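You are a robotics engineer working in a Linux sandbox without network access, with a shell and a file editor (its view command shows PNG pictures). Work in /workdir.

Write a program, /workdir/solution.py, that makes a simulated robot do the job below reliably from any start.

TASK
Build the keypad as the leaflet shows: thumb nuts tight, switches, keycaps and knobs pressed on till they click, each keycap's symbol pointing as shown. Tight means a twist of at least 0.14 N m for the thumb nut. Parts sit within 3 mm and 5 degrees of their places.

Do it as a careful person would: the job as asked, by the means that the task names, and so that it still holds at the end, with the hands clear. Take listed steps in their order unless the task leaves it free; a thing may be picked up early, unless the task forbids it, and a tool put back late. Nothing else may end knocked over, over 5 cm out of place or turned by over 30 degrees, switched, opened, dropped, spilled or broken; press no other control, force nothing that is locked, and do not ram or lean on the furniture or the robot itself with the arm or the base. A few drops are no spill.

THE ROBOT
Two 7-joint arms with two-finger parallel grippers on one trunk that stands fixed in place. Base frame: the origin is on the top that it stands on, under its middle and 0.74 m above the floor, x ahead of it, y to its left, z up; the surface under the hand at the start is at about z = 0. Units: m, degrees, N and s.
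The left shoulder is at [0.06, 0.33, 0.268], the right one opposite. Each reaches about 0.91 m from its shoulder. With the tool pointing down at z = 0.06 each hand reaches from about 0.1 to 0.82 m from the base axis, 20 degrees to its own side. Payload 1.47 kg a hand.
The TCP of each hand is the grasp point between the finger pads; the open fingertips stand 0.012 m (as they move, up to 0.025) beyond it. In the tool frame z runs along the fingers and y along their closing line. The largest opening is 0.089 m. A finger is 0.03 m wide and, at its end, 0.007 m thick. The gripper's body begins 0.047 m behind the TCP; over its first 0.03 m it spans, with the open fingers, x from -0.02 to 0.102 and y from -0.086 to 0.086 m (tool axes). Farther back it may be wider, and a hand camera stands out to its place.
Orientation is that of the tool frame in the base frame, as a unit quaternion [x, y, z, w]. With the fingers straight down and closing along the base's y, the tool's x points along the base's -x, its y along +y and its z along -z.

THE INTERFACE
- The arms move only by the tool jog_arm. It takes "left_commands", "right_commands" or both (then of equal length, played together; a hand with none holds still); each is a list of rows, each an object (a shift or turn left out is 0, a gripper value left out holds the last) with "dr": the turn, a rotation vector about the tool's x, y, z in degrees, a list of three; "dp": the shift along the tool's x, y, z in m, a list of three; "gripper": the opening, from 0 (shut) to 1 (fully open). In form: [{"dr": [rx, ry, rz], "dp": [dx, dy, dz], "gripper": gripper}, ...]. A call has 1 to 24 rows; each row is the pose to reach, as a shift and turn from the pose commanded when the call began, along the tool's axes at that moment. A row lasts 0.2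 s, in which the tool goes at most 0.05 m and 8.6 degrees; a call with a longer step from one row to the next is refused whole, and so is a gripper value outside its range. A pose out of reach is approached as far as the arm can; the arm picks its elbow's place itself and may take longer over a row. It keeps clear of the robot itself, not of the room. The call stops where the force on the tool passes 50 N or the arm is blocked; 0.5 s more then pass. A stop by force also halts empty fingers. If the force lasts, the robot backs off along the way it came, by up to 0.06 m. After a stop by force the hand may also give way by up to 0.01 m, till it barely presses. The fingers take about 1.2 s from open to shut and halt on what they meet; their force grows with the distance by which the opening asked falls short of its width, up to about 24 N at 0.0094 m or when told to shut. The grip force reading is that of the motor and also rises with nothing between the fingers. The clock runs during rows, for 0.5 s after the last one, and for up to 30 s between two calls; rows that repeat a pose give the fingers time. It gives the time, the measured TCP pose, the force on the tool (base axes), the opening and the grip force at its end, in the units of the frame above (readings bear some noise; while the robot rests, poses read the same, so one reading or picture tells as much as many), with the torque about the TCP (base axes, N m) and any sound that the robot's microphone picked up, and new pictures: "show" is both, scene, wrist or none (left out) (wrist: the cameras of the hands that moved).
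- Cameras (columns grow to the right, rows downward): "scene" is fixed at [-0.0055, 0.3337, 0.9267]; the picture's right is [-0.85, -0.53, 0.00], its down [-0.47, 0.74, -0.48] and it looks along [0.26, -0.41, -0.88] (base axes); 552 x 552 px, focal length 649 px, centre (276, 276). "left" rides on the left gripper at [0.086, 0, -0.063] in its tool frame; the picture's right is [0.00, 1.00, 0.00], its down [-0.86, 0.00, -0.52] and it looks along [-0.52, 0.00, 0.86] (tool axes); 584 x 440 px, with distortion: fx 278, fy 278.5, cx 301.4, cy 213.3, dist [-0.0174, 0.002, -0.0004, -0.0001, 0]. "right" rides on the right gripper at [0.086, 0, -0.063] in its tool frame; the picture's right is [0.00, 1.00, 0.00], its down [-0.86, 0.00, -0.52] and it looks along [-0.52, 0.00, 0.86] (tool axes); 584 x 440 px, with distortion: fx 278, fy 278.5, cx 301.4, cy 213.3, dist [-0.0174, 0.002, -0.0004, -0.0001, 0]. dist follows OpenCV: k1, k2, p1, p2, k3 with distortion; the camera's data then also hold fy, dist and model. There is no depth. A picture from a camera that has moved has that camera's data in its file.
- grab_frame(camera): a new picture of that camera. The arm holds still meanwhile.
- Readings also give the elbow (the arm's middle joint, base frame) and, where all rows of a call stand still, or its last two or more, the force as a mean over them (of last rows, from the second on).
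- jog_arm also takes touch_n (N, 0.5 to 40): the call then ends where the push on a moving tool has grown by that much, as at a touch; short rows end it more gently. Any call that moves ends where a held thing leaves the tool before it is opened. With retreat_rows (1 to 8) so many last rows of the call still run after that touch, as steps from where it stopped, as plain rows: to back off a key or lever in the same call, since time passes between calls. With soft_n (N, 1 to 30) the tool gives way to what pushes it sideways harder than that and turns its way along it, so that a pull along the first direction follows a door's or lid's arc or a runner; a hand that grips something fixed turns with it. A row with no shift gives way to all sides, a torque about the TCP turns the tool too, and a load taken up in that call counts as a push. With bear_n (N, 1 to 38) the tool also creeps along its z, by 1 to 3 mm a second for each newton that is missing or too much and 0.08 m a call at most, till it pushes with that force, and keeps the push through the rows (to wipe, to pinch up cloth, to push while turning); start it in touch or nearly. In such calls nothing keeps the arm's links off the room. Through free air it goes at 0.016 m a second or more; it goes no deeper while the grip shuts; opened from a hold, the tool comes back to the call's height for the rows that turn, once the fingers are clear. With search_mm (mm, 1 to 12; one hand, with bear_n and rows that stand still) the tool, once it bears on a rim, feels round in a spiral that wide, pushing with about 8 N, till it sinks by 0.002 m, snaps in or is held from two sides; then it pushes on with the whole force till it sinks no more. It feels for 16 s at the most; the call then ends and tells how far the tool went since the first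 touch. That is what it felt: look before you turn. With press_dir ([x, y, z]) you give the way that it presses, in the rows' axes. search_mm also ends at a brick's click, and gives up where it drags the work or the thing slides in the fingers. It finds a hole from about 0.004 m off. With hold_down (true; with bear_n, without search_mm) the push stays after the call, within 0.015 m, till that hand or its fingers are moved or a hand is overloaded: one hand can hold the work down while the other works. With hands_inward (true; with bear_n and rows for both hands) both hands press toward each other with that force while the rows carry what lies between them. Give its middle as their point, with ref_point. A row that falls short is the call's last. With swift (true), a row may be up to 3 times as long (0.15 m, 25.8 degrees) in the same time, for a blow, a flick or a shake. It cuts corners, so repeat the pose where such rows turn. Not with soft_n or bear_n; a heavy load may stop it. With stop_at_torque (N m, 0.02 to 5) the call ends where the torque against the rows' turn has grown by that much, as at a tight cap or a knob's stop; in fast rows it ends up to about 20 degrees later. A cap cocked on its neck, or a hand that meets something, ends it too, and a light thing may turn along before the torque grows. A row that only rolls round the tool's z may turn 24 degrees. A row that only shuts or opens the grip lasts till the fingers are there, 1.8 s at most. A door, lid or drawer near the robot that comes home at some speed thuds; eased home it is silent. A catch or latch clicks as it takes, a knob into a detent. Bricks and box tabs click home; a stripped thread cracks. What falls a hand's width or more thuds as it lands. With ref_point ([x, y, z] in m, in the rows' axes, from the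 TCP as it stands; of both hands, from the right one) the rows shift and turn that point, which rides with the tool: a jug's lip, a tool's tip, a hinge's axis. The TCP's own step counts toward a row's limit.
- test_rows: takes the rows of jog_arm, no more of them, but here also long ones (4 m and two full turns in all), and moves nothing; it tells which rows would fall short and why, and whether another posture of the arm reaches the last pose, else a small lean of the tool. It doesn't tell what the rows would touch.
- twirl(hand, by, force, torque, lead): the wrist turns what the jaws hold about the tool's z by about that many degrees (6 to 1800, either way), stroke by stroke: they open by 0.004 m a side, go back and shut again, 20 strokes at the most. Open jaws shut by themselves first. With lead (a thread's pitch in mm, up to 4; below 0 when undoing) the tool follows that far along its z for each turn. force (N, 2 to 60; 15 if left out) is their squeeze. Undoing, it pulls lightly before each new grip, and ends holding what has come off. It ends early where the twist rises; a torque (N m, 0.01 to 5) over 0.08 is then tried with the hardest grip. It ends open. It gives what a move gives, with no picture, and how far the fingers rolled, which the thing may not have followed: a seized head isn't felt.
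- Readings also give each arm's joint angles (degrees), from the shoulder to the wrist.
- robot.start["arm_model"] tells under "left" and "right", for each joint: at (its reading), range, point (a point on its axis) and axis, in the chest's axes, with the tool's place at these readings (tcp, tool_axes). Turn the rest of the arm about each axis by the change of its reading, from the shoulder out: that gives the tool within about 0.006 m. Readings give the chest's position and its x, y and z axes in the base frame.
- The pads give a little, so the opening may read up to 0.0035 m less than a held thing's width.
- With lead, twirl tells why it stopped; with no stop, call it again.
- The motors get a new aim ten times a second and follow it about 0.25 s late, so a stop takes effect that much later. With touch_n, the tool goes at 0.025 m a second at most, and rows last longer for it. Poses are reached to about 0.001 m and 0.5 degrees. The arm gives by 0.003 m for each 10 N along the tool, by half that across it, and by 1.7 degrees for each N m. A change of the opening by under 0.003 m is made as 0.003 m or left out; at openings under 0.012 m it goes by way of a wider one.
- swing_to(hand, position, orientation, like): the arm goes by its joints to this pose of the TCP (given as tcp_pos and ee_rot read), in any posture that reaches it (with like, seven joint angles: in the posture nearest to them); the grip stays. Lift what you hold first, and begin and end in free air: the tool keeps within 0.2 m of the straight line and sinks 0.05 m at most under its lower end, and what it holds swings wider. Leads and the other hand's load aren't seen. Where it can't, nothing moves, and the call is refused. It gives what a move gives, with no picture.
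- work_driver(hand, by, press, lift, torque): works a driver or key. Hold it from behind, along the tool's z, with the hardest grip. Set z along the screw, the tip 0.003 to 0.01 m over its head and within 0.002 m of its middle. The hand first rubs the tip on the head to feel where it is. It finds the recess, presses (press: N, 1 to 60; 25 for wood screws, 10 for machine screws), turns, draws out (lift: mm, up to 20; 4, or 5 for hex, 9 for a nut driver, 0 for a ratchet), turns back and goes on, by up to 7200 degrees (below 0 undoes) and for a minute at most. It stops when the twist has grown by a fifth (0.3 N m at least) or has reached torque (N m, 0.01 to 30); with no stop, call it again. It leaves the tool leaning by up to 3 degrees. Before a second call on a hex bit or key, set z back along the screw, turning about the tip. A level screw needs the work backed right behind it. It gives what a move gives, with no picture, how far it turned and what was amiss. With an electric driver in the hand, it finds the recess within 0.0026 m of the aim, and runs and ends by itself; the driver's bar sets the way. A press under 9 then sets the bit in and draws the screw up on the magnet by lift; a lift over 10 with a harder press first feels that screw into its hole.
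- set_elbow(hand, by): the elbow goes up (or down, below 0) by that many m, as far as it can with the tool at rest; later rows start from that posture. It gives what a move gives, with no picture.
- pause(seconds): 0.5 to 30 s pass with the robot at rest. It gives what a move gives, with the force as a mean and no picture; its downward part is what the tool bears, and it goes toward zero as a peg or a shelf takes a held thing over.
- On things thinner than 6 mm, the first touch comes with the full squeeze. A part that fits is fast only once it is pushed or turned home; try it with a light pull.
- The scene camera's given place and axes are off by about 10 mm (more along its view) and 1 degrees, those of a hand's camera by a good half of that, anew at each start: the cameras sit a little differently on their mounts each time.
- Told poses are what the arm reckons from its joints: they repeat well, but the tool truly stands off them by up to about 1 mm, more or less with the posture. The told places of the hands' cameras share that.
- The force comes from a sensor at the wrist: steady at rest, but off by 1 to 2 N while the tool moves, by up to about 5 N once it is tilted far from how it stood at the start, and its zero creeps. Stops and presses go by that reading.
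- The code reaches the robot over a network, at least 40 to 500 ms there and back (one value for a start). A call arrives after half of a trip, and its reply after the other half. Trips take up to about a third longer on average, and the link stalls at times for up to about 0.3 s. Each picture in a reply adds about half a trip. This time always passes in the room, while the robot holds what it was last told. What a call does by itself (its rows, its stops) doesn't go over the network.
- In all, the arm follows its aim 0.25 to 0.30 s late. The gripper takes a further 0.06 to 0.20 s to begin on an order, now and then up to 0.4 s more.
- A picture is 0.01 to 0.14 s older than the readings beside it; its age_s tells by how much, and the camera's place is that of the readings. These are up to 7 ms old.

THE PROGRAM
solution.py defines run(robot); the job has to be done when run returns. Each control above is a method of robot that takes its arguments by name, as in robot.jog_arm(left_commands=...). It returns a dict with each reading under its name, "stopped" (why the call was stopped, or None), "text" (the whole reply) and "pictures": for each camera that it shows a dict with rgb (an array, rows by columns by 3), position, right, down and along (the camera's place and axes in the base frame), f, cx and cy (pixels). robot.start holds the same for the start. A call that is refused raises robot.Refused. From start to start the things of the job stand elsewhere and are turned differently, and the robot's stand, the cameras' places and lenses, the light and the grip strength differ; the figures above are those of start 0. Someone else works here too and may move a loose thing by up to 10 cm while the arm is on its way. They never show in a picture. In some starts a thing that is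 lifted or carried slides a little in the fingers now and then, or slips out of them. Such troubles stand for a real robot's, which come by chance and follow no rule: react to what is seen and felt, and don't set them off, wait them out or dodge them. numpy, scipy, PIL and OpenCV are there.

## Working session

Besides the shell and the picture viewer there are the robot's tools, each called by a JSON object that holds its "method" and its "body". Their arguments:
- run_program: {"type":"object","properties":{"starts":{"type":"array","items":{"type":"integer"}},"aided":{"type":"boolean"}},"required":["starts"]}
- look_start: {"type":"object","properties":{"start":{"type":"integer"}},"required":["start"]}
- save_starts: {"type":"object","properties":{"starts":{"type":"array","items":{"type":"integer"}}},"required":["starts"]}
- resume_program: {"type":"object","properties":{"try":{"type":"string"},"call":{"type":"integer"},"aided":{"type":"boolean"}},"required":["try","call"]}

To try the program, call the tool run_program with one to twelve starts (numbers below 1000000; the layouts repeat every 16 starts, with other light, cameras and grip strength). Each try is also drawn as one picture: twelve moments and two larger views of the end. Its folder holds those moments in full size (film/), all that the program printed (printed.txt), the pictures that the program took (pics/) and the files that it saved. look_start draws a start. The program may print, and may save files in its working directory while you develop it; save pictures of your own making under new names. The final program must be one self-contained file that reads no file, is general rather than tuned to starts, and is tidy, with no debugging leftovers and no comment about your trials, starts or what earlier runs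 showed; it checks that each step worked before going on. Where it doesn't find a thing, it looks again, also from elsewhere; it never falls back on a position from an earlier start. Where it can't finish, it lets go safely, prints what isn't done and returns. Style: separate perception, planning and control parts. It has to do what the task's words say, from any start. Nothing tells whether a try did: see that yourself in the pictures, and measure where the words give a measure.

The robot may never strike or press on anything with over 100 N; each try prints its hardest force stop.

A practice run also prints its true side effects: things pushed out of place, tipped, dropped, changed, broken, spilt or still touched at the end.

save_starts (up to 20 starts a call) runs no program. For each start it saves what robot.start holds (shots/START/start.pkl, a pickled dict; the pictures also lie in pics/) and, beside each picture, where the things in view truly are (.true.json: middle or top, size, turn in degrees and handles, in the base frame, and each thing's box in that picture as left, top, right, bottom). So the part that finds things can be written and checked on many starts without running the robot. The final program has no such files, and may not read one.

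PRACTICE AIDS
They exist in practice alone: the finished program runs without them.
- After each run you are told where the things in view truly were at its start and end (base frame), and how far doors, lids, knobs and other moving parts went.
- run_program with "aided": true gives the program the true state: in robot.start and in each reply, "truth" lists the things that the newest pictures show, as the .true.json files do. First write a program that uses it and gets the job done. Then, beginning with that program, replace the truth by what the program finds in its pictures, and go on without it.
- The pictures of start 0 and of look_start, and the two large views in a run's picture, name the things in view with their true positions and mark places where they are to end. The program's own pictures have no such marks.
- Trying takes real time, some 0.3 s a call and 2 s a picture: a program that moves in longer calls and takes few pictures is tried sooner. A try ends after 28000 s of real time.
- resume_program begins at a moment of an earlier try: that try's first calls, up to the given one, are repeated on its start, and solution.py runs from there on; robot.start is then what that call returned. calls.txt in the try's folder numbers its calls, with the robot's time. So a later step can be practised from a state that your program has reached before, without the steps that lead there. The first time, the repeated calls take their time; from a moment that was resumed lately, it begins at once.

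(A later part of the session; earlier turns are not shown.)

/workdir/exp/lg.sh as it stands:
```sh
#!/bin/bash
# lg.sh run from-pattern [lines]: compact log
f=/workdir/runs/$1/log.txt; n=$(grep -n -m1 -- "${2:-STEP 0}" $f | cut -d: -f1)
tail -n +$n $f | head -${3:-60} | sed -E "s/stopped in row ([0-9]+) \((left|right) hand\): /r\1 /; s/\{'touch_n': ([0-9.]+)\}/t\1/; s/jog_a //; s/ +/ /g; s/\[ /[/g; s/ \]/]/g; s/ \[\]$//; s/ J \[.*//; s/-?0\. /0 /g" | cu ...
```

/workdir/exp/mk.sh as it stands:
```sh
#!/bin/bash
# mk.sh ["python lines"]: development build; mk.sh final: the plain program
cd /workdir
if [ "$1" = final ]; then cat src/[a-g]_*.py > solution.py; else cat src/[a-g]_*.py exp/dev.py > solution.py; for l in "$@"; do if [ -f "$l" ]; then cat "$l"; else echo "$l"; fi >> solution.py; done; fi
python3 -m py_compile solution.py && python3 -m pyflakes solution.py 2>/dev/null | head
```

{"method": "run_program", "body": {"starts": [0,16,5,6,11,14,15,13], "aided": true}}

```text
start 0: the program ran to its end; ended at 211 s after 133 calls; force stops 0; side effects: none; picture: runs/038_start0/film.png
truly, at the start (base frame, m): keypad case middle [0.28, -0.07, 0.017], turned -84.0 degrees; brass weight middle [0.102, 0.217, 0.005], turned -28.0 degrees; circuit board middle [0.421, -0.162, 0.027], turned 80.0 degrees; switch plate middle [0.44, -0.163, 0.016], turned -89.0 degrees; thumb nut middle [0.362, -0.013, 0.007], turned 139.0 degrees; thumb nut middle [0.197, -0.23, 0.007], turned 1.0 degrees; key switch middle [0.369, 0.048, 0.008], turned -96.0 degrees; key switch middle [0.151, -0.056, 0.008], turned 3.0 degrees; key switch middle [0.375, 0.257, 0.008], turned -97.0 degrees; key switch middle [0.196, -0.059, 0.008], turned -4.0 degrees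; key switch middle [0.207, 0.239, 0.008], turned -131.0 degrees; key switch middle [0.232, 0.101, 0.008], turned 145.0 degrees; red keycap middle [0.374, -0.082, 0.006], turned 68.0 degrees; green keycap middle [0.104, -0.261, 0.006], turned 126.0 degrees; yellow keycap middle [0.286, -0.21, 0.006], turned 85.0 degrees; white keycap middle [0.369, -0.3, 0.006], turned 14.0 degrees
truly, at the end (base frame, m): keypad case middle [0.28, -0.07, 0.017], turned -84.0 degrees; brass weight middle [0.281, -0.071, 0.015], turned -83.0 degrees; circuit board middle [0.421, -0.162, 0.027], turned 80.0 degrees; switch plate middle [0.44, -0.163, 0.016], turned -89.0 degrees; thumb nut middle [0.362, -0.013, 0.007], turned 139.0 degrees; thumb nut middle [0.197, -0.23, 0.007], turned 1.0 degrees; key switch middle [0.369, 0.048, 0.008], turned -96.0 degrees; key switch middle [0.151, -0.056, 0.008], turned 3.0 degrees; key switch middle [0.375, 0.257, 0.008], turned -97.0 degrees; key switch middle [0.196, -0.059, 0.008], turned -4.0 degrees; key switch middle [0.207, 0.239, 0.008], turned -131.0 degrees; key switch middle [0.232, 0.101, 0.008], turned 145.0 degrees; red keycap middle [0.374, -0.082, 0.006], turned 68.0 degrees; green keycap middle [0.182, -0.123, 0.006], turned -158.0 degrees; yellow keycap middle [0.286, -0.21, 0.006], turned 85.0 degrees; white keycap middle [0.369, -0.3, 0.006], turned 14.0 degrees
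The keypad is built.

start 16: the program ran to its end; ended at 317 s after 213 calls; force stops 0; side effects: none; picture: runs/038_start16/film.png
truly, at the start (base frame, m): keypad case middle [0.28, -0.07, 0.017], turned -84.0 degrees; brass weight middle [0.102, 0.217, 0.005], turned -28.0 degrees; circuit board middle [0.422, -0.161, 0.027], turned 80.0 degrees; switch plate middle [0.44, -0.163, 0.016], turned -89.0 degrees; thumb nut middle [0.362, -0.013, 0.007], turned 139.0 degrees; thumb nut middle [0.197, -0.23, 0.007], turned 1.0 degrees; key switch middle [0.369, 0.049, 0.008], turned -96.0 degrees; key switch middle [0.151, -0.056, 0.008], turned 3.0 degrees; key switch middle [0.375, 0.257, 0.008], turned -97.0 degrees; key switch middle [0.196, -0.059, 0.008], turned -4.0 degrees; key switch middle [0.207, 0.239, 0.008], turned -131.0 degrees; key switch middle [0.232, 0.101, 0.008], turned 145.0 degrees; red keycap middle [0.374, -0.082, 0.006], turned 68.0 degrees; green keycap middle [0.104, -0.261, 0.006], turned 126.0 degrees; yellow keycap middle [0.286, -0.209, 0.006], turned 85.0 degrees; white keycap middle [0.369, -0.3, 0.006], turned 14.0 degrees
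truly, at the end (base frame, m): keypad case middle [0.281, -0.071, 0.017], turned -84.0 degrees; brass weight middle [0.281, -0.071, 0.015], turned -84.0 degrees; circuit board middle [0.422, -0.161, 0.027], turned 80.0 degrees; switch plate middle [0.44, -0.163, 0.016], turned -89.0 degrees; thumb nut middle [0.362, -0.013, 0.007], turned 139.0 degrees; thumb nut middle [0.197, -0.23, 0.007], turned 1.0 degrees; key switch middle [0.369, 0.049, 0.008], turned -96.0 degrees; key switch middle [0.151, -0.056, 0.008], turned 3.0 degrees; key switch middle [0.375, 0.257, 0.008], turned -97.0 degrees; key switch middle [0.196, -0.059, 0.008], turned -4.0 degrees; key switch middle [0.207, 0.239, 0.008], turned -131.0 degrees; key switch middle [0.232, 0.101, 0.008], turned 145.0 degrees; red keycap middle [0.374, -0.082, 0.006], turned 68.0 degrees; green keycap middle [0.181, -0.122, 0.006], turned -163.0 degrees; yellow keycap middle [0.286, -0.209, 0.006], turned 85.0 degrees; white keycap middle [0.369, -0.3, 0.006], turned 14.0 degrees
Trying again, as something is in the way of the fingers at the green keycap.
The keypad is built.

start 5: the program ran to its end; ended at 304 s after 172 calls; force stops 0; side effects: none; picture: runs/038_start5/film.png
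truly, at the start (base frame, m): keypad case middle [0.14, 0.106, 0.017], turned 63.0 degrees; brass weight middle [0.265, 0.214, 0.005], turned -115.0 degrees; circuit board middle [0.426, 0.238, 0.02], turned 120.0 degrees; switch plate middle [0.436, -0.105, 0.016], turned -90.0 degrees; thumb nut middle [0.362, -0.095, 0.007], turned 59.0 degrees; thumb nut middle [0.243, 0.031, 0.007], turned -14.0 degrees; key switch middle [0.155, 0.327, 0.008], turned -94.0 degrees; key switch middle [0.36, 0.0, 0.008], turned 89.0 degrees; key switch middle [0.127, -0.047, 0.008], turned 89.0 degrees; key switch middle [0.338, -0.204, 0.008], turned -65.0 degrees; key switch middle [0.28, 0.338, 0.008], turned 5.0 degrees; key switch middle [0.292, 0.041, 0.008], turned -13.0 degrees; red keycap middle [0.449, -0.254, 0.006], turned 115.0 degrees; green keycap middle [0.275, -0.16, 0.006], turned -128.0 degrees; yellow keycap middle [0.432, -0.322, 0.006], turned 28.0 degrees; white keycap middle [0.231, -0.116, 0.006], turned 84.0 degrees
truly, at the end (base frame, m): keypad case middle [0.216, 0.11, 0.017], turned 0.0 degrees; brass weight middle [0.216, 0.109, 0.015], turned 180.0 degrees; circuit board middle [0.426, 0.238, 0.02], turned 120.0 degrees; switch plate middle [0.436, -0.105, 0.016], turned -90.0 degrees; thumb nut middle [0.362, -0.095, 0.007], turned 59.0 degrees; thumb nut middle [0.243, 0.031, 0.007], turned -14.0 degrees; key switch middle [0.314, 0.291, 0.008], turned -59.0 degrees; key switch middle [0.36, 0.0, 0.008], turned 89.0 degrees; key switch middle [0.127, -0.047, 0.008], turned 89.0 degrees; key switch middle [0.338, -0.204, 0.008], turned -65.0 degrees; key switch middle [0.28, 0.338, 0.008], turned 5.0 degrees; key switch middle [0.292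, 0.041, 0.008], turned -13.0 degrees; red keycap middle [0.449, -0.254, 0.006], turned 115.0 degrees; green keycap middle [0.275, -0.16, 0.006], turned -128.0 degrees; yellow keycap middle [0.432, -0.322, 0.006], turned 28.0 degrees; white keycap middle [0.231, -0.116, 0.006], turned 84.0 degrees
The keypad is built.

start 6: the program ran to its end; ended at 215 s after 140 calls; force stops 0; side effects: none; picture: runs/038_start6/film.png
truly, at the start (base frame, m): keypad case middle [0.283, 0.049, 0.017], turned -91.0 degrees; brass weight middle [0.152, 0.232, 0.005], turned -37.0 degrees; circuit board middle [0.483, 0.017, 0.019], turned 92.0 degrees; switch plate middle [0.432, -0.034, 0.016], turned -88.0 degrees; thumb nut middle [0.307, -0.135, 0.007], turned 171.0 degrees; thumb nut middle [0.36, -0.192, 0.007], turned -100.0 degrees; key switch middle [0.361, 0.3, 0.008], turned 11.0 degrees; key switch middle [0.278, 0.214, 0.008], turned -175.0 degrees; key switch middle [0.36, 0.202, 0.008], turned 40.0 degrees; key switch middle [0.23, 0.332, 0.008], turned 18.0 degrees; key switch middle [0.182, 0.17, 0.008], turned 137.0 degrees; key switch middle [0.161, 0.311, 0.008], turned -129.0 degrees; red keycap middle [0.129, -0.12, 0.006], turned -110.0 degrees; green keycap middle [0.122, 0.061, 0.006], turned 85.0 degrees; yellow keycap middle [0.216, -0.012, 0.006], turned -79.0 degrees; white keycap middle [0.148, -0.035, 0.006], turned -110.0 degrees
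truly, at the end (base frame, m): keypad case middle [0.283, 0.049, 0.017], turned -91.0 degrees; brass weight middle [0.283, 0.048, 0.015], turned -91.0 degrees; circuit board middle [0.483, 0.017, 0.019], turned 92.0 degrees; switch plate middle [0.432, -0.034, 0.016], turned -88.0 degrees; thumb nut middle [0.307, -0.135, 0.007], turned 171.0 degrees; thumb nut middle [0.36, -0.192, 0.007], turned -100.0 degrees; key switch middle [0.361, 0.3, 0.008], turned 11.0 degrees; key switch middle [0.278, 0.214, 0.008], turned -175.0 degrees; key switch middle [0.36, 0.202, 0.008], turned 40.0 degrees; key switch middle [0.23, 0.332, 0.008], turned 18.0 degrees; key switch middle [0.182, 0.17, 0.008], turned 137.0 degrees; key switch middle [0.3, 0.289, 0.008], turned -151.0 degrees; red keycap middle [0.129, -0.12, 0.006], turned -110.0 degrees; green keycap middle [0.122, 0.061, 0.006], turned 85.0 degrees; yellow keycap middle [0.216, -0.012, 0.006], turned -79.0 degrees; white keycap middle [0.148, -0.035, 0.006], turned -110.0 degrees
The keypad is built.

start 11: the program ran to its end; ended at 407 s after 275 calls; force stops 0; side effects: none; picture: runs/038_start11/film.png
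truly, at the start (base frame, m): keypad case middle [0.315, -0.074, 0.017], turned -89.0 degrees; brass weight middle [0.379, 0.177, 0.005], turned -90.0 degrees; circuit board middle [0.385, 0.201, 0.019], turned -7.0 degrees; switch plate middle [0.435, -0.155, 0.016], turned -90.0 degrees; thumb nut middle [0.427, -0.294, 0.007], turned 57.0 degrees; thumb nut middle [0.23, -0.213, 0.007], turned 17.0 degrees; key switch middle [0.368, 0.089, 0.008], turned -14.0 degrees; key switch middle [0.249, 0.247, 0.008], turned 84.0 degrees; key switch middle [0.212, 0.224, 0.008], turned 177.0 degrees; key switch middle [0.321, -0.199, 0.008], turned 107.0 degrees; key switch middle [0.104, -0.02, 0.008], turned -54.0 degrees; key switch middle [0.31, 0.099, 0.008], turned 5.0 degrees; red keycap middle [0.36, -0.299, 0.006], turned 38.0 degrees; green keycap middle [0.163, -0.314, 0.006], turned 155.0 degrees; yellow keycap middle [0.495, -0.061, 0.006], turned 101.0 degrees; white keycap middle [0.088, -0.231, 0.006], turned 147.0 degrees
truly, at the end (base frame, m): keypad case middle [0.314, -0.074, 0.017], turned -89.0 degrees; brass weight middle [0.315, -0.074, 0.015], turned -89.0 degrees; circuit board middle [0.181, 0.121, 0.01], turned -45.0 degrees; switch plate middle [0.435, -0.155, 0.016], turned -90.0 degrees; thumb nut middle [0.427, -0.294, 0.007], turned 57.0 degrees; thumb nut middle [0.23, -0.213, 0.007], turned 17.0 degrees; key switch middle [0.368, 0.089, 0.008], turned -14.0 degrees; key switch middle [0.249, 0.247, 0.008], turned 84.0 degrees; key switch middle [0.212, 0.224, 0.008], turned 177.0 degrees; key switch middle [0.321, -0.199, 0.008], turned 107.0 degrees; key switch middle [0.104, -0.02, 0.008], turned -54.0 degrees; key switch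 middle [0.31, 0.099, 0.008], turned 5.0 degrees; red keycap middle [0.36, -0.299, 0.006], turned 38.0 degrees; green keycap middle [0.299, -0.298, 0.006], turned 150.0 degrees; yellow keycap middle [0.495, -0.061, 0.006], turned 101.0 degrees; white keycap middle [0.181, -0.057, 0.006], turned 150.0 degrees
Trying again, as the weight isn't where it was.
The keypad is built.

start 14: the program ran to its end; ended at 183 s after 121 calls; force stops 0; side effects: none; picture: runs/038_start14/film.png
truly, at the start (base frame, m): keypad case middle [0.245, -0.037, 0.017], turned -91.0 degrees; brass weight middle [0.003, 0.092, 0.005], turned -146.0 degrees; circuit board middle [0.356, 0.092, 0.014], turned -11.0 degrees; switch plate middle [0.38, -0.116, 0.016], turned -101.0 degrees; thumb nut middle [0.262, 0.175, 0.007], turned 117.0 degrees; thumb nut middle [0.17, -0.066, 0.007], turned -151.0 degrees; key switch middle [0.171, 0.011, 0.008], turned -163.0 degrees; key switch middle [0.129, -0.061, 0.008], turned 132.0 degrees; key switch middle [0.15, 0.083, 0.008], turned -82.0 degrees; key switch middle [0.301, 0.342, 0.008], turned 132.0 degrees; key switch middle [0.105, 0.106, 0.008], turned 64.0 degrees; key switch middle [0.218, 0.139, 0.008], turned -79.0 degrees; red keycap middle [0.174, -0.185, 0.006], turned -10.0 degrees; green keycap middle [0.158, -0.287, 0.006], turned -174.0 degrees; yellow keycap middle [0.073, -0.049, 0.006], turned -126.0 degrees; white keycap middle [0.316, -0.127, 0.006], turned -165.0 degrees
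truly, at the end (base frame, m): keypad case middle [0.244, -0.035, 0.017], turned -90.0 degrees; brass weight middle [0.245, -0.035, 0.015], turned 90.0 degrees; circuit board middle [0.356, 0.092, 0.014], turned -11.0 degrees; switch plate middle [0.38, -0.116, 0.016], turned -101.0 degrees; thumb nut middle [0.262, 0.175, 0.007], turned 117.0 degrees; thumb nut middle [0.17, -0.066, 0.007], turned -151.0 degrees; key switch middle [0.171, 0.011, 0.008], turned -163.0 degrees; key switch middle [0.129, -0.061, 0.008], turned 132.0 degrees; key switch middle [0.15, 0.083, 0.008], turned -82.0 degrees; key switch middle [0.301, 0.342, 0.008], turned 132.0 degrees; key switch middle [0.105, 0.106, 0.008], turned 64.0 degrees; key switch middle [0.218, 0.139, 0.008], turned -79.0 degrees; red keycap middle [0.174, -0.185, 0.006], turned -10.0 degrees; green keycap middle [0.302, -0.286, 0.006], turned -179.0 degrees; yellow keycap middle [0.073, -0.049, 0.006], turned -126.0 degrees; white keycap middle [0.316, -0.127, 0.006], turned -165.0 degrees
The keypad is built.

start 15: the program ran to its end; ended at 186 s after 122 calls; force stops 0; side effects: none; picture: runs/038_start15/film.png
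truly, at the start (base frame, m): keypad case middle [0.295, 0.06, 0.017], turned -90.0 degrees; brass weight middle [0.295, 0.214, 0.005], turned -88.0 degrees; circuit board middle [0.415, -0.165, 0.018], turned -47.0 degrees; switch plate middle [0.452, -0.036, 0.016], turned -92.0 degrees; thumb nut middle [0.247, -0.123, 0.007], turned -59.0 degrees; thumb nut middle [0.374, 0.12, 0.007], turned -174.0 degrees; key switch middle [0.431, 0.375, 0.008], turned -113.0 degrees; key switch middle [0.377, 0.034, 0.008], turned 178.0 degrees; key switch middle [0.203, 0.109, 0.008], turned 21.0 degrees; key switch middle [0.201, 0.318, 0.008], turned 11.0 degrees; key switch middle [0.146, 0.264, 0.008], turned -77.0 degrees; red keycap middle [0.238, 0.164, 0.006], turned 11.0 degrees; green keycap middle [0.266, -0.233, 0.006], turned 103.0 degrees; yellow keycap middle [0.302, -0.179, 0.006], turned 48.0 degrees; white keycap middle [0.162, -0.16, 0.006], turned -88.0 degrees; blue keycap middle [0.373, -0.227, 0.006], turned 165.0 degrees
truly, at the end (base frame, m): keypad case middle [0.295, 0.06, 0.017], turned -90.0 degrees; brass weight middle [0.295, 0.06, 0.015], turned -91.0 degrees; circuit board middle [0.415, -0.165, 0.018], turned -47.0 degrees; switch plate middle [0.452, -0.036, 0.016], turned -92.0 degrees; thumb nut middle [0.247, -0.123, 0.007], turned -59.0 degrees; thumb nut middle [0.374, 0.12, 0.007], turned -174.0 degrees; key switch middle [0.377, 0.034, 0.008], turned 178.0 degrees; key switch middle [0.203, 0.109, 0.008], turned 21.0 degrees; key switch middle [0.18, 0.05, 0.008], turned -135.0 degrees; red keycap middle [0.238, 0.164, 0.006], turned 11.0 degrees; green keycap middle [0.266, -0.233, 0.006], turned 103.0 degrees; yellow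 keycap middle [0.302, -0.179, 0.006], turned 48.0 degrees; white keycap middle [0.162, -0.16, 0.006], turned -88.0 degrees; blue keycap middle [0.373, -0.227, 0.006], turned 165.0 degrees; purple keycap middle [0.383, -0.017, 0.006], turned -114.0 degrees; dial knob middle [0.228, -0.006, 0.008], turned 42.0 degrees
The keypad is built.

start 13: the program ran to its end; ended at 166 s after 107 calls; force stops 0; side effects: none; picture: runs/038_start13/film.png
truly, at the start (base frame, m): keypad case middle [0.245, 0.01, 0.017], turned -90.0 degrees; brass weight middle [0.098, 0.111, 0.005], turned -47.0 degrees; circuit board middle [0.336, 0.095, 0.018], turned 69.0 degrees; switch plate middle [0.386, -0.106, 0.016], turned -90.0 degrees; thumb nut middle [0.282, -0.138, 0.007], turned -29.0 degrees; thumb nut middle [0.157, -0.094, 0.007], turned -163.0 degrees; key switch middle [0.008, 0.089, 0.008], turned -106.0 degrees; key switch middle [0.103, -0.047, 0.008], turned -128.0 degrees; key switch middle [0.265, 0.203, 0.008], turned 69.0 degrees; key switch middle [0.15, 0.182, 0.008], turned -117.0 degrees; key switch middle [0.174, 0.126, 0.008], turned 130.0 degrees; red keycap middle [0.164, 0.055, 0.006], turned -165.0 degrees; green keycap middle [0.122, -0.265, 0.006], turned 29.0 degrees; white keycap middle [0.471, -0.23, 0.006], turned 26.0 degrees; blue keycap middle [0.263, 0.15, 0.006], turned 55.0 degrees; purple keycap middle [0.266, -0.184, 0.006], turned 26.0 degrees
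truly, at the end (base frame, m): keypad case middle [0.245, 0.01, 0.017], turned -90.0 degrees; brass weight middle [0.244, 0.01, 0.015], turned -90.0 degrees; circuit board middle [0.336, 0.095, 0.018], turned 69.0 degrees; switch plate middle [0.386, -0.106, 0.016], turned -90.0 degrees; thumb nut middle [0.282, -0.138, 0.007], turned -29.0 degrees; thumb nut middle [0.157, -0.094, 0.007], turned -163.0 degrees; key switch middle [0.008, 0.089, 0.008], turned -106.0 degrees; key switch middle [0.103, -0.047, 0.008], turned -128.0 degrees; key switch middle [0.265, 0.203, 0.008], turned 69.0 degrees; key switch middle [0.072, 0.019, 0.008], turned -157.0 degrees; key switch middle [0.15, 0.182, 0.008], turned -117.0 degrees; key switch middle [0.174, 0.126, 0.008], turned 130.0 degrees; red keycap middle [0.164, 0.055, 0.006], turned -165.0 degrees; green keycap middle [0.215, -0.142, 0.006], turned 0.0 degrees; yellow keycap middle [0.309, 0.028, 0.006], turned -154.0 degrees; white keycap middle [0.471, -0.23, 0.006], turned 26.0 degrees
The keypad is built.
```

```bash
cd /workdir; grep -h "CHOOSE.* move " runs/038_start*/log.txt | cut -c1-150; exp/lg.sh 038_start16 "NEAR" 40 250 | grep -v "short r\|short l" | head -8;  exp/lg.sh 038_start11 "CHOOSE weight" 12 200 | grep -v "short r\|short l" | head -8
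```

```text
[66 99s v15] CHOOSE green [ 104.59 -261.64    0.02  127.62] right move cost 19.4 head 68 wrist 9 tilt 58 open 38 spin 0 span 0.268
[87 141s v18] CHOOSE weight [100.38 218.76  -1.55 -27.9 ] left move cost 6.0 head 152 wrist 217 tilt 34 open 40 spin 0 span 0.191
[57 87s v15] CHOOSE white [  87.58 -231.56   -0.    147.  ] right move cost 9.9 head -123 wrist 163 tilt 34 open 32 spin 0 span 0.179
[75 112s v18] CHOOSE green [ 163.25 -314.62    0.02  154.82] right move cost 10.3 head -25 wrist 329 tilt 48 open 32 spin 0 span 0.235
[95 140s v21] CHOOSE board [384.02 201.56   8.8   -6.92] left move cost 4.9 head 173 wrist 193 tilt 0 open 52 spin 0 span 0.316
[58 85s v15] CHOOSE green [ 123.21 -264.66    0.     29.54] right move cost 13.2 head 30 wrist 346 tilt 58 open 32 spin 0 span 0.275
[55 86s v15] CHOOSE knob [ 88.22 180.66  -0.02   0.  ] left move cost 5.9 head 60 wrist 139 tilt 24 open 34 spin 0 span 0.167
[75 118s v18] CHOOSE green [ 157.4  -287.44    0.01 -173.41] right move cost 9.2 head -173 wrist 164 tilt 34 open 32 spin 0 span 0.183
[55 86s v15] CHOOSE switch [200.34 318.51   0.02  11.79] left move cost 5.9 head -168 wrist 196 tilt 24 open 30 spin 0 span 0.170
[73 111s v18] CHOOSE switch [146.16 264.04   0.01  13.02] left move cost 8.8 head -77 wrist 325 tilt 58 open 30 spin 0 span 0.278
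[60 56s v15] CHOOSE green [ 103.8  -260.89    0.    125.03] right move cost 19.0 head -115 wrist 187 tilt 34 open 38 spin 0 span 0.161
[143 199s v34] CHOOSE green [ 103.69 -261.81   -0.    127.1 ] right move cost 19.6 head 67 wrist 8 tilt 58 open 38 spin 0 span 0.267
[164 245s v37] CHOOSE weight [102.28 218.11  -0.42 -27.81] left move cost 6.0 head 152 wrist 217 tilt 34 open 40 spin 0 span 0.192
[55 100s v15] CHOOSE case [140.7  106.29   0.25  62.44] left move cost 4.9 head 62 wrist 133 tilt 0 open 76 spin 0 span 0.162
[126 228s v34] CHOOSE switch [155.35 327.32   0.03  -3.01] left move cost 11.8 head 177 wrist 179 tilt 34 open 30 spin 0 span 0.175
[53 53s v15] CHOOSE knob [ 152.95 -220.48    0.01    0.  ] right move cost 5.5 head -150 wrist 160 tilt 24 open 34 spin 0 span 0.172
[73 115s v18] CHOOSE switch [161.23 311.34   0.01  49.28] left move cost 10.5 head -41 wrist 333 tilt 58 open 30 spin 0 span 0.280
[93 148s v21] CHOOSE weight [152.65 233.3    0.37 -36.55] left move cost 5.3 head 143 wrist 189 tilt 24 open 40 spin 0 span 0.176
[52 56s v15] NEAR green [array([-85.76, 592.51]), array([57.64, 81.82])]
[60 56s v15] CHOOSE green [103.8 -260.89 0 125.03] right move cost 19.0 head -115 wrist 187 tilt 34 open 38 spin 0 span 0.161
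[64 96s v16] closer green True sup 0.72 d [-0.97 0.57 -0.01 0 0 4.2] z -0.0 col 0.94 true d[0.11 1.01 0.81] yaw 126.0 tilt 0 sym [0.93 0.79]
[67 98s v17] closer green True sup 0.70 d [-0.28 0.06 0 0 0 -0.02] z -0.0 col 0.95 true d[-0.02 1.26 0.81] yaw 126.0 tilt 0 sym [0.87 0.72]
[68 101s v17] r t4 z 30.2 F [0.1, 0.6, -0.6] w 38.4 ["right hand out of reach, approached as far as the arm can: row 10 (row 10: the arm would meet the robot's body; short by 0.004 m and 0.0 degrees)"]
[68 101s v17] SETBACK something is in the way of the fingers at the green keycap
[133 199s v34] ROUND green True views [34] sup 0.76 col 0.78 from [103.99 -261.3 5.22] to [103.69 -261.81 5.2] tilt 0 true d[0.31 0.81 0.8] yaw 126.0 tilt 0
[133 199s v34] SURVEY 2 cpu 41 views 16 mem 416 case [280.16 -70.22 0.23 -83.98] missing {'plate': 1} odd [('board', array([420.77, -161.77, 17.09, 0 , 0 , 80.11]))]
[185 274s v46] CHOOSE weight [378.15 177.72 0.27 -89.63] left fit cost 0.6 head 90 wrist 116 tilt 0 open 40 spin 0 span 0.277
[189 278s v47] closer weight False sup 0.02 d [0 0 0 0 0 0.] z 0.3 col 0.00 true d[-45.15 27.28 0.83] yaw -96.0 tilt 0
[189 278s v47] SETBACK the weight isn't where it was
[241 327s v63] inspect weight none
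[241 327s v63] SURVEY 3 cpu 33 views 16 mem 412 case [314.08 -73.9 0.06 -89.01] missing {} odd [('plate', array([435.02, -155.16, 14.05, 0 , 0 , -90.04]))]
[244 361s v63] CHOOSE weight [332.81 205.08 0.43 83.68] left fit cost 0.6 head 84 wrist 108 tilt 0 open 40 spin 180 span 0.224
[248 366s v64] closer weight True sup 0.78 d [-0.24 0.09 -0.45 0 0 0.16] z -0.0 col 1.00 true d[0.31 0.15 1.12] yaw -96.0 tilt 0
[251 368s v65] closer weight True sup 0.64 d [0.09 -0.09 -0.02 0 0 0.12] z -0.0 col 1.00 true d[0.21 0.07 1.14] yaw -96.0 tilt 0
```

```bash
cd /workdir; rm -rf runs/02[0-9]_* runs/031_start*/view*; df -h . | tail -1; exp/mk.sh ATTEMPTS=6
```

```text
/dev/vda        252G  5.7G   76G   7% /
```

{"method": "run_program", "body": {"starts": [17,23,26,28,29,32,21,22], "aided": true}}

```text
start 17: the program ran to its end; ended at 1445 s after 852 calls; force stops 0; side effects: none; picture: runs/039_start17/film.png
truly, at the start (base frame, m): keypad case middle [0.349, -0.055, 0.017], turned -90.0 degrees; brass weight middle [0.136, 0.133, 0.005], turned 129.0 degrees; circuit board middle [0.35, 0.186, 0.01], turned 32.0 degrees; switch plate middle [0.452, -0.149, 0.016], turned -91.0 degrees; thumb nut middle [0.171, -0.182, 0.007], turned -31.0 degrees; thumb nut middle [0.115, -0.184, 0.007], turned 94.0 degrees; key switch middle [0.209, -0.004, 0.008], turned 88.0 degrees; key switch middle [0.085, -0.001, 0.008], turned 20.0 degrees; key switch middle [0.089, 0.206, 0.008], turned 60.0 degrees; key switch middle [0.122, -0.139, 0.008], turned -74.0 degrees; key switch middle [0.162, 0.023, 0.008], turned 57.0 degrees; key switch middle [0.206, 0.093, 0.008], turned -30.0 degrees; red keycap middle [0.074, -0.185, 0.006], turned 25.0 degrees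; green keycap middle [0.236, 0.054, 0.006], turned 71.0 degrees; yellow keycap middle [0.354, -0.345, 0.006], turned 15.0 degrees; white keycap middle [0.205, -0.055, 0.006], turned 165.0 degrees
truly, at the end (base frame, m): keypad case middle [0.348, -0.051, 0.017], turned -91.0 degrees; circuit board middle [0.348, -0.051, 0.029], turned -91.0 degrees; switch plate middle [0.348, -0.051, 0.025], turned -91.0 degrees; thumb nut middle [0.349, 0.033, 0.033], turned 153.0 degrees; thumb nut middle [0.346, -0.135, 0.033], turned 38.0 degrees; key switch middle [0.366, -0.055, 0.029], turned 89.0 degrees; key switch middle [0.33, 0.002, 0.029], turned -91.0 degrees; key switch middle [0.33, -0.054, 0.029], turned 89.0 degrees; key switch middle [0.33, -0.026, 0.029], turned -91.0 degrees; key switch middle [0.366, 0.001, 0.029], turned -1.0 degrees; key switch middle [0.366, -0.027, 0.029], turned -90.0 degrees; red keycap middle [0.366, 0.001, 0.039], turned -91.0 degrees; green keycap middle [0.366, -0.027, 0.039], turned -91.0 degrees; yellow keycap middle [0.366, -0.055, 0.039], turned -91.0 degrees; white keycap middle [0.33, 0.002, 0.039], turned -91.0 degrees; blue keycap middle [0.33, -0.026, 0.039], turned -91.0 degrees
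Trying again, as the knob doesn't find its way in.
The keypad is built.

start 23: the program ran to its end; ended at 1884 s after 989 calls; force stops 0; side effects: none; picture: runs/039_start23/film.png
truly, at the start (base frame, m): keypad case middle [0.259, 0.045, 0.017], turned -87.0 degrees; brass weight middle [0.156, 0.214, 0.005], turned 172.0 degrees; circuit board middle [0.374, 0.331, 0.01], turned 13.0 degrees; switch plate middle [0.385, -0.055, 0.016], turned -90.0 degrees; thumb nut middle [0.062, -0.157, 0.007], turned 24.0 degrees; thumb nut middle [0.157, -0.106, 0.007], turned -128.0 degrees; key switch middle [0.321, 0.095, 0.008], turned -62.0 degrees; key switch middle [0.32, 0.051, 0.008], turned 167.0 degrees; key switch middle [0.262, 0.197, 0.008], turned 126.0 degrees; key switch middle [0.263, 0.249, 0.008], turned -48.0 degrees; key switch middle [0.299, 0.354, 0.008], turned -76.0 degrees; key switch middle [0.078, 0.163, 0.008], turned -166.0 degrees; red keycap middle [0.112, -0.033, 0.006], turned 31.0 degrees; green keycap middle [0.376, -0.25, 0.006], turned -161.0 degrees; yellow keycap middle [0.095, -0.102, 0.006], turned 101.0 degrees; white keycap middle [0.162, 0.046, 0.006], turned -130.0 degrees
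truly, at the end (base frame, m): keypad case middle [0.256, 0.049, 0.017], turned -88.0 degrees; circuit board middle [0.256, 0.049, 0.029], turned -88.0 degrees; switch plate middle [0.256, 0.049, 0.025], turned -88.0 degrees; thumb nut middle [0.259, -0.035, 0.033], turned -104.0 degrees; thumb nut middle [0.253, 0.133, 0.033], turned -153.0 degrees; key switch middle [0.236, 0.1, 0.029], turned -178.0 degrees; key switch middle [0.272, 0.102, 0.029], turned -178.0 degrees; key switch middle [0.273, 0.074, 0.029], turned 92.0 degrees; key switch middle [0.237, 0.072, 0.029], turned -88.0 degrees; key switch middle [0.274, 0.046, 0.029], turned -178.0 degrees; key switch middle [0.238, 0.044, 0.029], turned -178.0 degrees; red keycap middle [0.272, 0.102, 0.039], turned -88.0 degrees; green keycap middle [0.273, 0.074, 0.039], turned -88.0 degrees; yellow keycap middle [0.274, 0.046, 0.039], turned -88.0 degrees; white keycap middle [0.236, 0.1, 0.039], turned -88.0 degrees; blue keycap middle [0.237, 0.072, 0.039], turned -88.0 degrees
Trying again, as the plate slipped out of the fingers.
Trying again, as the switch isn't where it was.
Trying again, as something lies in the way of the yellow keycap.
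The keypad is built.

start 26: the program ran to its end; ended at 1298 s after 796 calls; force stops 0; side effects: none; picture: runs/039_start26/film.png
truly, at the start (base frame, m): keypad case middle [0.304, -0.13, 0.017], turned -89.0 degrees; brass weight middle [0.341, 0.097, 0.005], turned 5.0 degrees; circuit board middle [0.161, 0.061, 0.01], turned -126.0 degrees; switch plate middle [0.435, -0.205, 0.016], turned -90.0 degrees; thumb nut middle [0.219, -0.315, 0.007], turned -77.0 degrees; thumb nut middle [0.197, -0.084, 0.007], turned -128.0 degrees; key switch middle [0.306, -0.304, 0.008], turned -48.0 degrees; key switch middle [0.374, -0.072, 0.008], turned -44.0 degrees; key switch middle [0.264, 0.062, 0.008], turned -88.0 degrees; key switch middle [0.29, 0.018, 0.008], turned -114.0 degrees; key switch middle [0.267, 0.152, 0.008], turned 1.0 degrees; red keycap middle [0.433, -0.404, 0.006], turned 35.0 degrees; green keycap middle [0.145, -0.195, 0.006], turned 129.0 degrees; yellow keycap middle [0.358, -0.34, 0.006], turned -61.0 degrees; white keycap middle [0.199, -0.406, 0.006], turned 21.0 degrees; blue keycap middle [0.107, -0.061, 0.006], turned 154.0 degrees
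truly, at the end (base frame, m): keypad case middle [0.301, -0.13, 0.017], turned -89.0 degrees; circuit board middle [0.302, -0.13, 0.029], turned -89.0 degrees; switch plate middle [0.302, -0.13, 0.025], turned -89.0 degrees; thumb nut middle [0.302, -0.214, 0.033], turned -151.0 degrees; thumb nut middle [0.301, -0.046, 0.033], turned -174.0 degrees; key switch middle [0.319, -0.078, 0.029], turned 1.0 degrees; key switch middle [0.283, -0.078, 0.029], turned -89.0 degrees; key switch middle [0.319, -0.106, 0.029], turned -90.0 degrees; key switch middle [0.32, -0.134, 0.029], turned -180.0 degrees; key switch middle [0.284, -0.134, 0.029], turned 90.0 degrees; key switch middle [0.283, -0.106, 0.029], turned 1.0 degrees; red keycap middle [0.319, -0.078, 0.039], turned -90.0 degrees; green keycap middle [0.319, -0.106, 0.039], turned -90.0 degrees; yellow keycap middle [0.32, -0.134, 0.039], turned -90.0 degrees; white keycap middle [0.283, -0.078, 0.039], turned -89.0 degrees; blue keycap middle [0.283, -0.106, 0.039], turned -89.0 degrees
The keypad is built.

start 28: the program ran to its end; ended at 1489 s after 796 calls; force stops 0; side effects: none; picture: runs/039_start28/film.png
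truly, at the start (base frame, m): keypad case middle [0.305, -0.033, 0.017], turned -93.0 degrees; brass weight middle [0.4, 0.241, 0.005], turned 74.0 degrees; circuit board middle [0.18, 0.19, 0.01], turned -121.0 degrees; switch plate middle [0.448, -0.15, 0.016], turned -89.0 degrees; thumb nut middle [0.383, -0.341, 0.007], turned 148.0 degrees; thumb nut middle [0.228, -0.113, 0.007], turned -83.0 degrees; key switch middle [0.289, 0.121, 0.008], turned 163.0 degrees; key switch middle [0.384, 0.048, 0.008], turned 137.0 degrees; key switch middle [0.374, -0.102, 0.008], turned 38.0 degrees; key switch middle [0.36, 0.119, 0.008], turned -138.0 degrees; red keycap middle [0.234, -0.353, 0.006], turned -2.0 degrees; green keycap middle [0.229, -0.295, 0.006], turned -16.0 degrees; yellow keycap middle [0.277, -0.265, 0.006], turned -169.0 degrees; blue keycap middle [0.352, -0.199, 0.006], turned 11.0 degrees; dial knob middle [0.124, -0.13, 0.008], turned 89.0 degrees; dial knob middle [0.325, 0.27, 0.008], turned 4.0 degrees
truly, at the end (base frame, m): keypad case middle [0.303, -0.032, 0.017], turned -93.0 degrees; circuit board middle [0.303, -0.032, 0.029], turned -93.0 degrees; switch plate middle [0.303, -0.032, 0.025], turned -93.0 degrees; thumb nut middle [0.298, -0.116, 0.033], turned 175.0 degrees; thumb nut middle [0.307, 0.051, 0.033], turned -101.0 degrees; key switch middle [0.286, -0.007, 0.029], turned 87.0 degrees; key switch middle [0.322, -0.009, 0.029], turned -93.0 degrees; key switch middle [0.288, 0.021, 0.029], turned 87.0 degrees; key switch middle [0.321, -0.037, 0.029], turned 87.0 degrees; key switch middle [0.324, 0.019, 0.029], turned 177.0 degrees; key switch middle [0.285, -0.035, 0.029], turned 177.0 degrees; red keycap middle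 [0.324, 0.019, 0.039], turned -93.0 degrees; green keycap middle [0.322, -0.009, 0.039], turned -93.0 degrees; yellow keycap middle [0.321, -0.037, 0.039], turned -93.0 degrees; white keycap middle [0.288, 0.021, 0.039], turned -93.0 degrees; blue keycap middle [0.286, -0.007, 0.039], turned -93.0 degrees
Trying again, as the yellow keycap isn't where it was.
The keypad is built.

start 29: the program ran to its end; ended at 1444 s after 843 calls; force stops 0; side effects: none; picture: runs/039_start29/film.png
truly, at the start (base frame, m): keypad case middle [0.245, 0.01, 0.017], turned -90.0 degrees; brass weight middle [0.098, 0.111, 0.005], turned -47.0 degrees; circuit board middle [0.336, 0.095, 0.018], turned 69.0 degrees; switch plate middle [0.386, -0.106, 0.016], turned -90.0 degrees; thumb nut middle [0.282, -0.138, 0.007], turned -29.0 degrees; thumb nut middle [0.157, -0.094, 0.007], turned -163.0 degrees; key switch middle [0.008, 0.089, 0.008], turned -106.0 degrees; key switch middle [0.103, -0.047, 0.008], turned -128.0 degrees; key switch middle [0.265, 0.203, 0.008], turned 69.0 degrees; key switch middle [0.072, 0.019, 0.008], turned -157.0 degrees; key switch middle [0.15, 0.182, 0.008], turned -117.0 degrees; key switch middle [0.174, 0.126, 0.008], turned 130.0 degrees; red keycap middle [0.164, 0.055, 0.006], turned -165.0 degrees; green keycap middle [0.122, -0.265, 0.006], turned 29.0 degrees; white keycap middle [0.471, -0.23, 0.006], turned 26.0 degrees; blue keycap middle [0.263, 0.15, 0.006], turned 55.0 degrees
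truly, at the end (base frame, m): keypad case middle [0.245, 0.009, 0.017], turned -90.0 degrees; circuit board middle [0.244, 0.009, 0.029], turned -90.0 degrees; switch plate middle [0.244, 0.009, 0.025], turned -90.0 degrees; thumb nut middle [0.245, -0.075, 0.033], turned -59.0 degrees; thumb nut middle [0.245, 0.093, 0.033], turned -175.0 degrees; key switch middle [0.262, 0.033, 0.029], turned -90.0 degrees; key switch middle [0.262, 0.061, 0.029], turned -180.0 degrees; key switch middle [0.262, 0.005, 0.029], turned 0.0 degrees; key switch middle [0.226, 0.033, 0.029], turned -90.0 degrees; key switch middle [0.226, 0.005, 0.029], turned -90.0 degrees; key switch middle [0.226, 0.061, 0.029], turned 90.0 degrees; red keycap middle [0.262, 0.061, 0.039], turned -90.0 degrees; green keycap middle [0.262, 0.033, 0.039], turned -90.0 degrees; yellow keycap middle [0.262, 0.005, 0.039], turned -90.0 degrees; white keycap middle [0.226, 0.061, 0.039], turned -90.0 degrees; blue keycap middle [0.226, 0.033, 0.039], turned -90.0 degrees
Trying again, as the weight isn't where it was.
The keypad is built.

start 32: the program ran to its end; ended at 1391 s after 886 calls; force stops 0; side effects: none; picture: runs/039_start32/film.png
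truly, at the start (base frame, m): keypad case middle [0.28, -0.07, 0.017], turned -84.0 degrees; brass weight middle [0.102, 0.217, 0.005], turned -28.0 degrees; circuit board middle [0.422, -0.161, 0.027], turned 80.0 degrees; switch plate middle [0.44, -0.163, 0.016], turned -89.0 degrees; thumb nut middle [0.362, -0.013, 0.007], turned 139.0 degrees; thumb nut middle [0.197, -0.23, 0.007], turned 1.0 degrees; key switch middle [0.369, 0.049, 0.008], turned -96.0 degrees; key switch middle [0.151, -0.056, 0.008], turned 3.0 degrees; key switch middle [0.375, 0.257, 0.008], turned -97.0 degrees; key switch middle [0.196, -0.059, 0.008], turned -4.0 degrees; key switch middle [0.207, 0.239, 0.008], turned -131.0 degrees; key switch middle [0.232, 0.101, 0.008], turned 145.0 degrees; red keycap middle [0.374, -0.082, 0.006], turned 68.0 degrees; green keycap middle [0.104, -0.261, 0.006], turned 126.0 degrees; yellow keycap middle [0.286, -0.209, 0.006], turned 85.0 degrees; white keycap middle [0.369, -0.3, 0.006], turned 14.0 degrees
truly, at the end (base frame, m): keypad case middle [0.278, -0.069, 0.017], turned -84.0 degrees; circuit board middle [0.278, -0.069, 0.029], turned -84.0 degrees; switch plate middle [0.277, -0.069, 0.025], turned -84.0 degrees; thumb nut middle [0.269, 0.014, 0.033], turned 106.0 degrees; thumb nut middle [0.286, -0.153, 0.033], turned -23.0 degrees; key switch middle [0.254, -0.019, 0.029], turned -84.0 degrees; key switch middle [0.296, -0.071, 0.029], turned 6.0 degrees; key switch middle [0.257, -0.047, 0.029], turned -174.0 degrees; key switch middle [0.29, -0.015, 0.029], turned 6.0 degrees; key switch middle [0.26, -0.074, 0.029], turned -174.0 degrees; key switch middle [0.293, -0.043, 0.029], turned 96.0 degrees; red keycap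 middle [0.29, -0.015, 0.039], turned -84.0 degrees; green keycap middle [0.293, -0.043, 0.039], turned -84.0 degrees; yellow keycap middle [0.296, -0.071, 0.039], turned -84.0 degrees; white keycap middle [0.254, -0.019, 0.039], turned -84.0 degrees; blue keycap middle [0.257, -0.047, 0.039], turned -84.0 degrees
Trying again, as no plate is in sight.
Trying again, as the switch isn't where it was.
The keypad is built.

start 21: the program ran to its end; ended at 1551 s after 857 calls; force stops 0; side effects: none; picture: runs/039_start21/film.png
truly, at the start (base frame, m): keypad case middle [0.14, 0.106, 0.017], turned 63.0 degrees; brass weight middle [0.265, 0.214, 0.005], turned -115.0 degrees; circuit board middle [0.426, 0.238, 0.02], turned 120.0 degrees; switch plate middle [0.436, -0.105, 0.016], turned -90.0 degrees; thumb nut middle [0.362, -0.095, 0.007], turned 59.0 degrees; thumb nut middle [0.243, 0.031, 0.007], turned -14.0 degrees; key switch middle [0.155, 0.327, 0.008], turned -94.0 degrees; key switch middle [0.36, 0.0, 0.008], turned 89.0 degrees; key switch middle [0.127, -0.047, 0.008], turned 89.0 degrees; key switch middle [0.338, -0.204, 0.008], turned -65.0 degrees; key switch middle [0.28, 0.338, 0.008], turned 5.0 degrees; key switch middle [0.292, 0.041, 0.008], turned -13.0 degrees; red keycap middle [0.449, -0.254, 0.006], turned 115.0 degrees; green keycap middle [0.275, -0.16, 0.006], turned -128.0 degrees; yellow keycap middle [0.432, -0.322, 0.006], turned 28.0 degrees; white keycap middle [0.231, -0.116, 0.006], turned 84.0 degrees
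truly, at the end (base frame, m): keypad case middle [0.217, 0.111, 0.017], turned -1.0 degrees; circuit board middle [0.216, 0.111, 0.029], turned -1.0 degrees; switch plate middle [0.216, 0.111, 0.025], turned -1.0 degrees; thumb nut middle [0.301, 0.109, 0.033], turned 23.0 degrees; thumb nut middle [0.133, 0.113, 0.033], turned -73.0 degrees; key switch middle [0.22, 0.093, 0.029], turned 179.0 degrees; key switch middle [0.164, 0.13, 0.029], turned 89.0 degrees; key switch middle [0.22, 0.129, 0.029], turned 88.0 degrees; key switch middle [0.164, 0.094, 0.029], turned -1.0 degrees; key switch middle [0.192, 0.094, 0.029], turned -1.0 degrees; key switch middle [0.192, 0.13, 0.029], turned -1.0 degrees; red keycap middle [0.164, 0.13, 0.039], turned -1.0 degrees; green keycap middle [0.192, 0.13, 0.039], turned -2.0 degrees; yellow keycap middle [0.22, 0.129, 0.039], turned -1.0 degrees; white keycap middle [0.164, 0.094, 0.039], turned -1.0 degrees; blue keycap middle [0.192, 0.094, 0.039], turned -1.0 degrees
Trying again, as the board slipped out of the fingers.
The keypad is built.

start 22: the program ran to its end; ended at 1535 s after 925 calls; force stops 0; side effects: none; picture: runs/039_start22/film.png
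truly, at the start (base frame, m): keypad case middle [0.283, 0.049, 0.017], turned -91.0 degrees; brass weight middle [0.152, 0.232, 0.005], turned -37.0 degrees; circuit board middle [0.483, 0.017, 0.019], turned 92.0 degrees; switch plate middle [0.432, -0.034, 0.016], turned -88.0 degrees; thumb nut middle [0.307, -0.135, 0.007], turned 171.0 degrees; thumb nut middle [0.36, -0.192, 0.007], turned -100.0 degrees; key switch middle [0.361, 0.3, 0.008], turned 11.0 degrees; key switch middle [0.278, 0.214, 0.008], turned -175.0 degrees; key switch middle [0.36, 0.202, 0.008], turned 40.0 degrees; key switch middle [0.23, 0.332, 0.008], turned 18.0 degrees; key switch middle [0.182, 0.17, 0.008], turned 137.0 degrees; key switch middle [0.161, 0.311, 0.008], turned -129.0 degrees; red keycap middle [0.129, -0.12, 0.006], turned -110.0 degrees; green keycap middle [0.122, 0.061, 0.006], turned 85.0 degrees; yellow keycap middle [0.216, -0.012, 0.006], turned -79.0 degrees; white keycap middle [0.148, -0.035, 0.006], turned -110.0 degrees
truly, at the end (base frame, m): keypad case middle [0.28, 0.049, 0.017], turned -91.0 degrees; circuit board middle [0.28, 0.049, 0.029], turned -91.0 degrees; switch plate middle [0.28, 0.049, 0.025], turned -91.0 degrees; thumb nut middle [0.282, 0.133, 0.033], turned 147.0 degrees; thumb nut middle [0.279, -0.035, 0.033], turned -155.0 degrees; key switch middle [0.298, 0.045, 0.029], turned -1.0 degrees; key switch middle [0.262, 0.045, 0.029], turned 179.0 degrees; red keycap middle [0.299, 0.101, 0.039], turned -91.0 degrees; green keycap middle [0.299, 0.073, 0.039], turned -91.0 degrees; yellow keycap middle [0.298, 0.045, 0.039], turned -94.0 degrees; white keycap middle [0.263, 0.101, 0.039], turned -91.0 degrees; blue keycap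 middle [0.263, 0.073, 0.039], turned -91.0 degrees; purple keycap middle [0.262, 0.045, 0.039], turned -95.0 degrees; dial knob middle [0.296, 0.005, 0.036], turned 117.0 degrees; dial knob middle [0.264, 0.005, 0.036], turned -103.0 degrees; teal block middle [0.362, -0.464, 0.043], turned -90.0 degrees
Trying again, as something is in the way of the fingers at the board.
Trying again, as something is in the way of the fingers at the board.
The keypad is built.
```

```bash
cd /workdir; exp/lg.sh 039_start22 "STEP 16" 22 210 | grep -v "short r\|short l"; echo; exp/lg.sh 039_start22 "STEP 19" 20 210 | grep -v "short r\|short l"
```

```text
[750 1303s v153] STEP 16 click_on ('yellow', 4, 18) call 750
[751 1303s v153] CHOOSE yellow [215.36 -12.37 0.01 -77.83] right fit cost 0.0 head -78 wrist 218 tilt 0 open 32 spin 0 span 0.278
[756 1313s v154] closer yellow True sup 0.80 d [-0.57 0.13 0 0 0 -1.49] z 0.0 col 0.86 true d[0.63 -0.22 0.79] yaw -79.0 tilt 0 sym [0.97 0.77]
[759 1316s v155] closer yellow True sup 0.75 d [0.11 0 0 0 0 -0.02] z 0.0 col 0.85 true d[0.61 -0.11 0.79] yaw -79.0 tilt 0 sym [0.97 0.8]
[760 1319s v155] r t4 z 27.2 F [0.1, -0.8, -0.3] w 31.5
[762 1321s v156] inhand yellow rest sup 0.72 d(tool) [-0.27 0.12 0.] [0 0 1.57] true d[-0.06 0.07 0.79] yaw -79.0 tilt 0
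[767 1324s v157] inhand yellow air sup 0.75 d(tool) [0 -0.01 0.28] [-1.68 1.2 -2.53] true d[0.44 0.55 0.67] yaw -91.0 tilt 0
[767 1324s v157] track True sup 0.76 d [-0.41 0.2 0.18 -0.01] z -0.2
[768 1328s v157] r t3 z 62.3 F [-0.1, -0.9, -0.1] w 17.7 part [3.55 18.08 35.05 0.04 0.1 -0.] ['r10 touch']
[769 1329s v157] r {} z 62.1 F [-0.6, -0.6, 2.8] w 17.7 part [3.71 18.03 34.85 0.12 0.18 0.08]
[770 1331s v157] r {} z 61.9 F [-1.1, -0.4, 6.2] w 17.7 part [3.74 18.11 34.65 0.29 0.34 0.08]
[771 1332s v157] r {} z 60.7 F [0.1, -0.4, 9.7] w 17.7 part [3.82 18.03 33.44 0.53 0.58 -0.] ['heard: snap']
[772 1333s v157] r {} z 60.7 F [-0.7, -1.2, 0.2] w 17.7 part [3.85 18.01 33.45 -0.12 0.1 -0.]
[772 1333s v157] PRESSED 22 True
[775 1336s v158] track True sup 0.78 d [0.49 0.05 -0.17 -0.01] z -0.4
[775 1336s v158] inspect yellow [0.43 -0.01 -0.62 0 0 -2.03] sup 0.79 col 0.85 true d[0.46 1.29 1.3] yaw -94.0 tilt 0
[775 1336s v158] STEP 17 click_on ('white', -52, -18) call 775
[776 1336s v158] CHOOSE white [148.15 -35.23 -0.01 -110.8] right fit cost 0.4 head -111 wrist 176 tilt 0 open 32 spin 0 span 0.232
[780 1341s v159] closer white True sup 0.80 d [-0.06 -0.06 0.02 0 0 0.78] z 0.0 col 0.86 true d[-0.12 0.15 0.79] yaw -110.0 tilt 0 sym [0.96 0.75]
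[783 1345s v160] closer white True sup 0.79 d [-0.09 0.06 0 0 0 -0.01] z 0.0 col 0.85 true d[-0.21 0.09 0.79] yaw -110.0 tilt 0 sym [0.97 0.79]
[784 1347s v160] r t4 z 27.8 F [-0.1, -0.8, -0.3] w 31.5
[786 1349s v161] inhand white rest sup 0.70 d(tool) [-0.17 -0.03 0.] [0 0 1.93] true d[0.53 0.37 0.79] yaw -111.0 tilt 1

[823 1392s v168] STEP 19 click_on ('purple', 4, -18) call 823
[826 1399s v168] CHOOSE purple [239.61 -248.72 0 12.3] left fit cost 4.6 head -168 wrist 265 tilt 0 open 32 spin 0 span 0.530
[833 1412s v169] closer purple True sup 0.83 d [-1.45 -0.83 0 0 0 -0.11] z -0.0 col 0.83 sym [0.96 0.43]
[836 1414s v170] closer purple True sup 0.79 d [0.01 0.02 0 0 0 0.05] z -0.0 col 0.85 sym [0.96 0.41]
[837 1416s v170] l t4 z 27.4 F [-0.2, 0.0, -0.4] w 31.5
[839 1418s v171] inhand purple rest sup 0.60 d(tool) [-0.95 0.25 0.] [0 0 0.06] 
[844 1424s v172] inhand purple air sup 0.50 d(tool) [0 0 0.15] [-0.7 1.25 -4.38] 
[844 1424s v172] track True sup 0.73 d [0.6 0.45 1.22 -0.11] z 1.0
[845 1428s v172] l t3 z 62.7 F [0.2, 0.2, 0.3] w 17.7 part [2.86 -18.4 33.86 -0.23 -0.26 0.21] ['r12 touch']
[846 1429s v172] l {} z 61.8 F [1.3, 1.1, 3.0] w 17.7 part [3.04 -18.32 32.96 -0.07 -0.43 0.21]
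[847 1430s v172] l {} z 60.9 F [-0.8, 1.3, 6.7] w 17.7 part [2.9 -18.18 32.06 0.01 -0.35 0.21] ['heard: snap']
[848 1432s v172] l {} z 60.9 F [0.7, 0.0, -0.3] w 17.7 part [2.88 -18.21 32.07 -0.06 -0.1 0.21]
[848 1432s v172] PRESSED 22 True
[851 1434s v173] track True sup 0.80 d [-0.26 -0.34 -0.38 -0.1] z 0.6
[851 1434s v173] inspect purple [-0.16 -0.07 0.31 0 0 -3.21] sup 0.79 col 0.85 
[851 1434s v173] STEP 20 click_on ('knob', 44, 16) call 851
[852 1434s v173] CHOOSE knob [357.82 -16.26 0.03 -0.] left fit cost 0.0 head -90 wrist 319 tilt 0 open 34 spin 90 span 0.381
[856 1443s v174] closer knob True sup 0.73 d [-0.04 -0.79 -0.03 0 0 0.] z 0.0 col 1.00 
[859 1445s v175] closer knob True sup 0.51 d [0.03 -0.68 0.01 0 0 0.] z 0.0 col 1.00 
[860 1448s v175] l t4 z 29.7 F [-0.2, -0.2, -0.5] w 33.6
```

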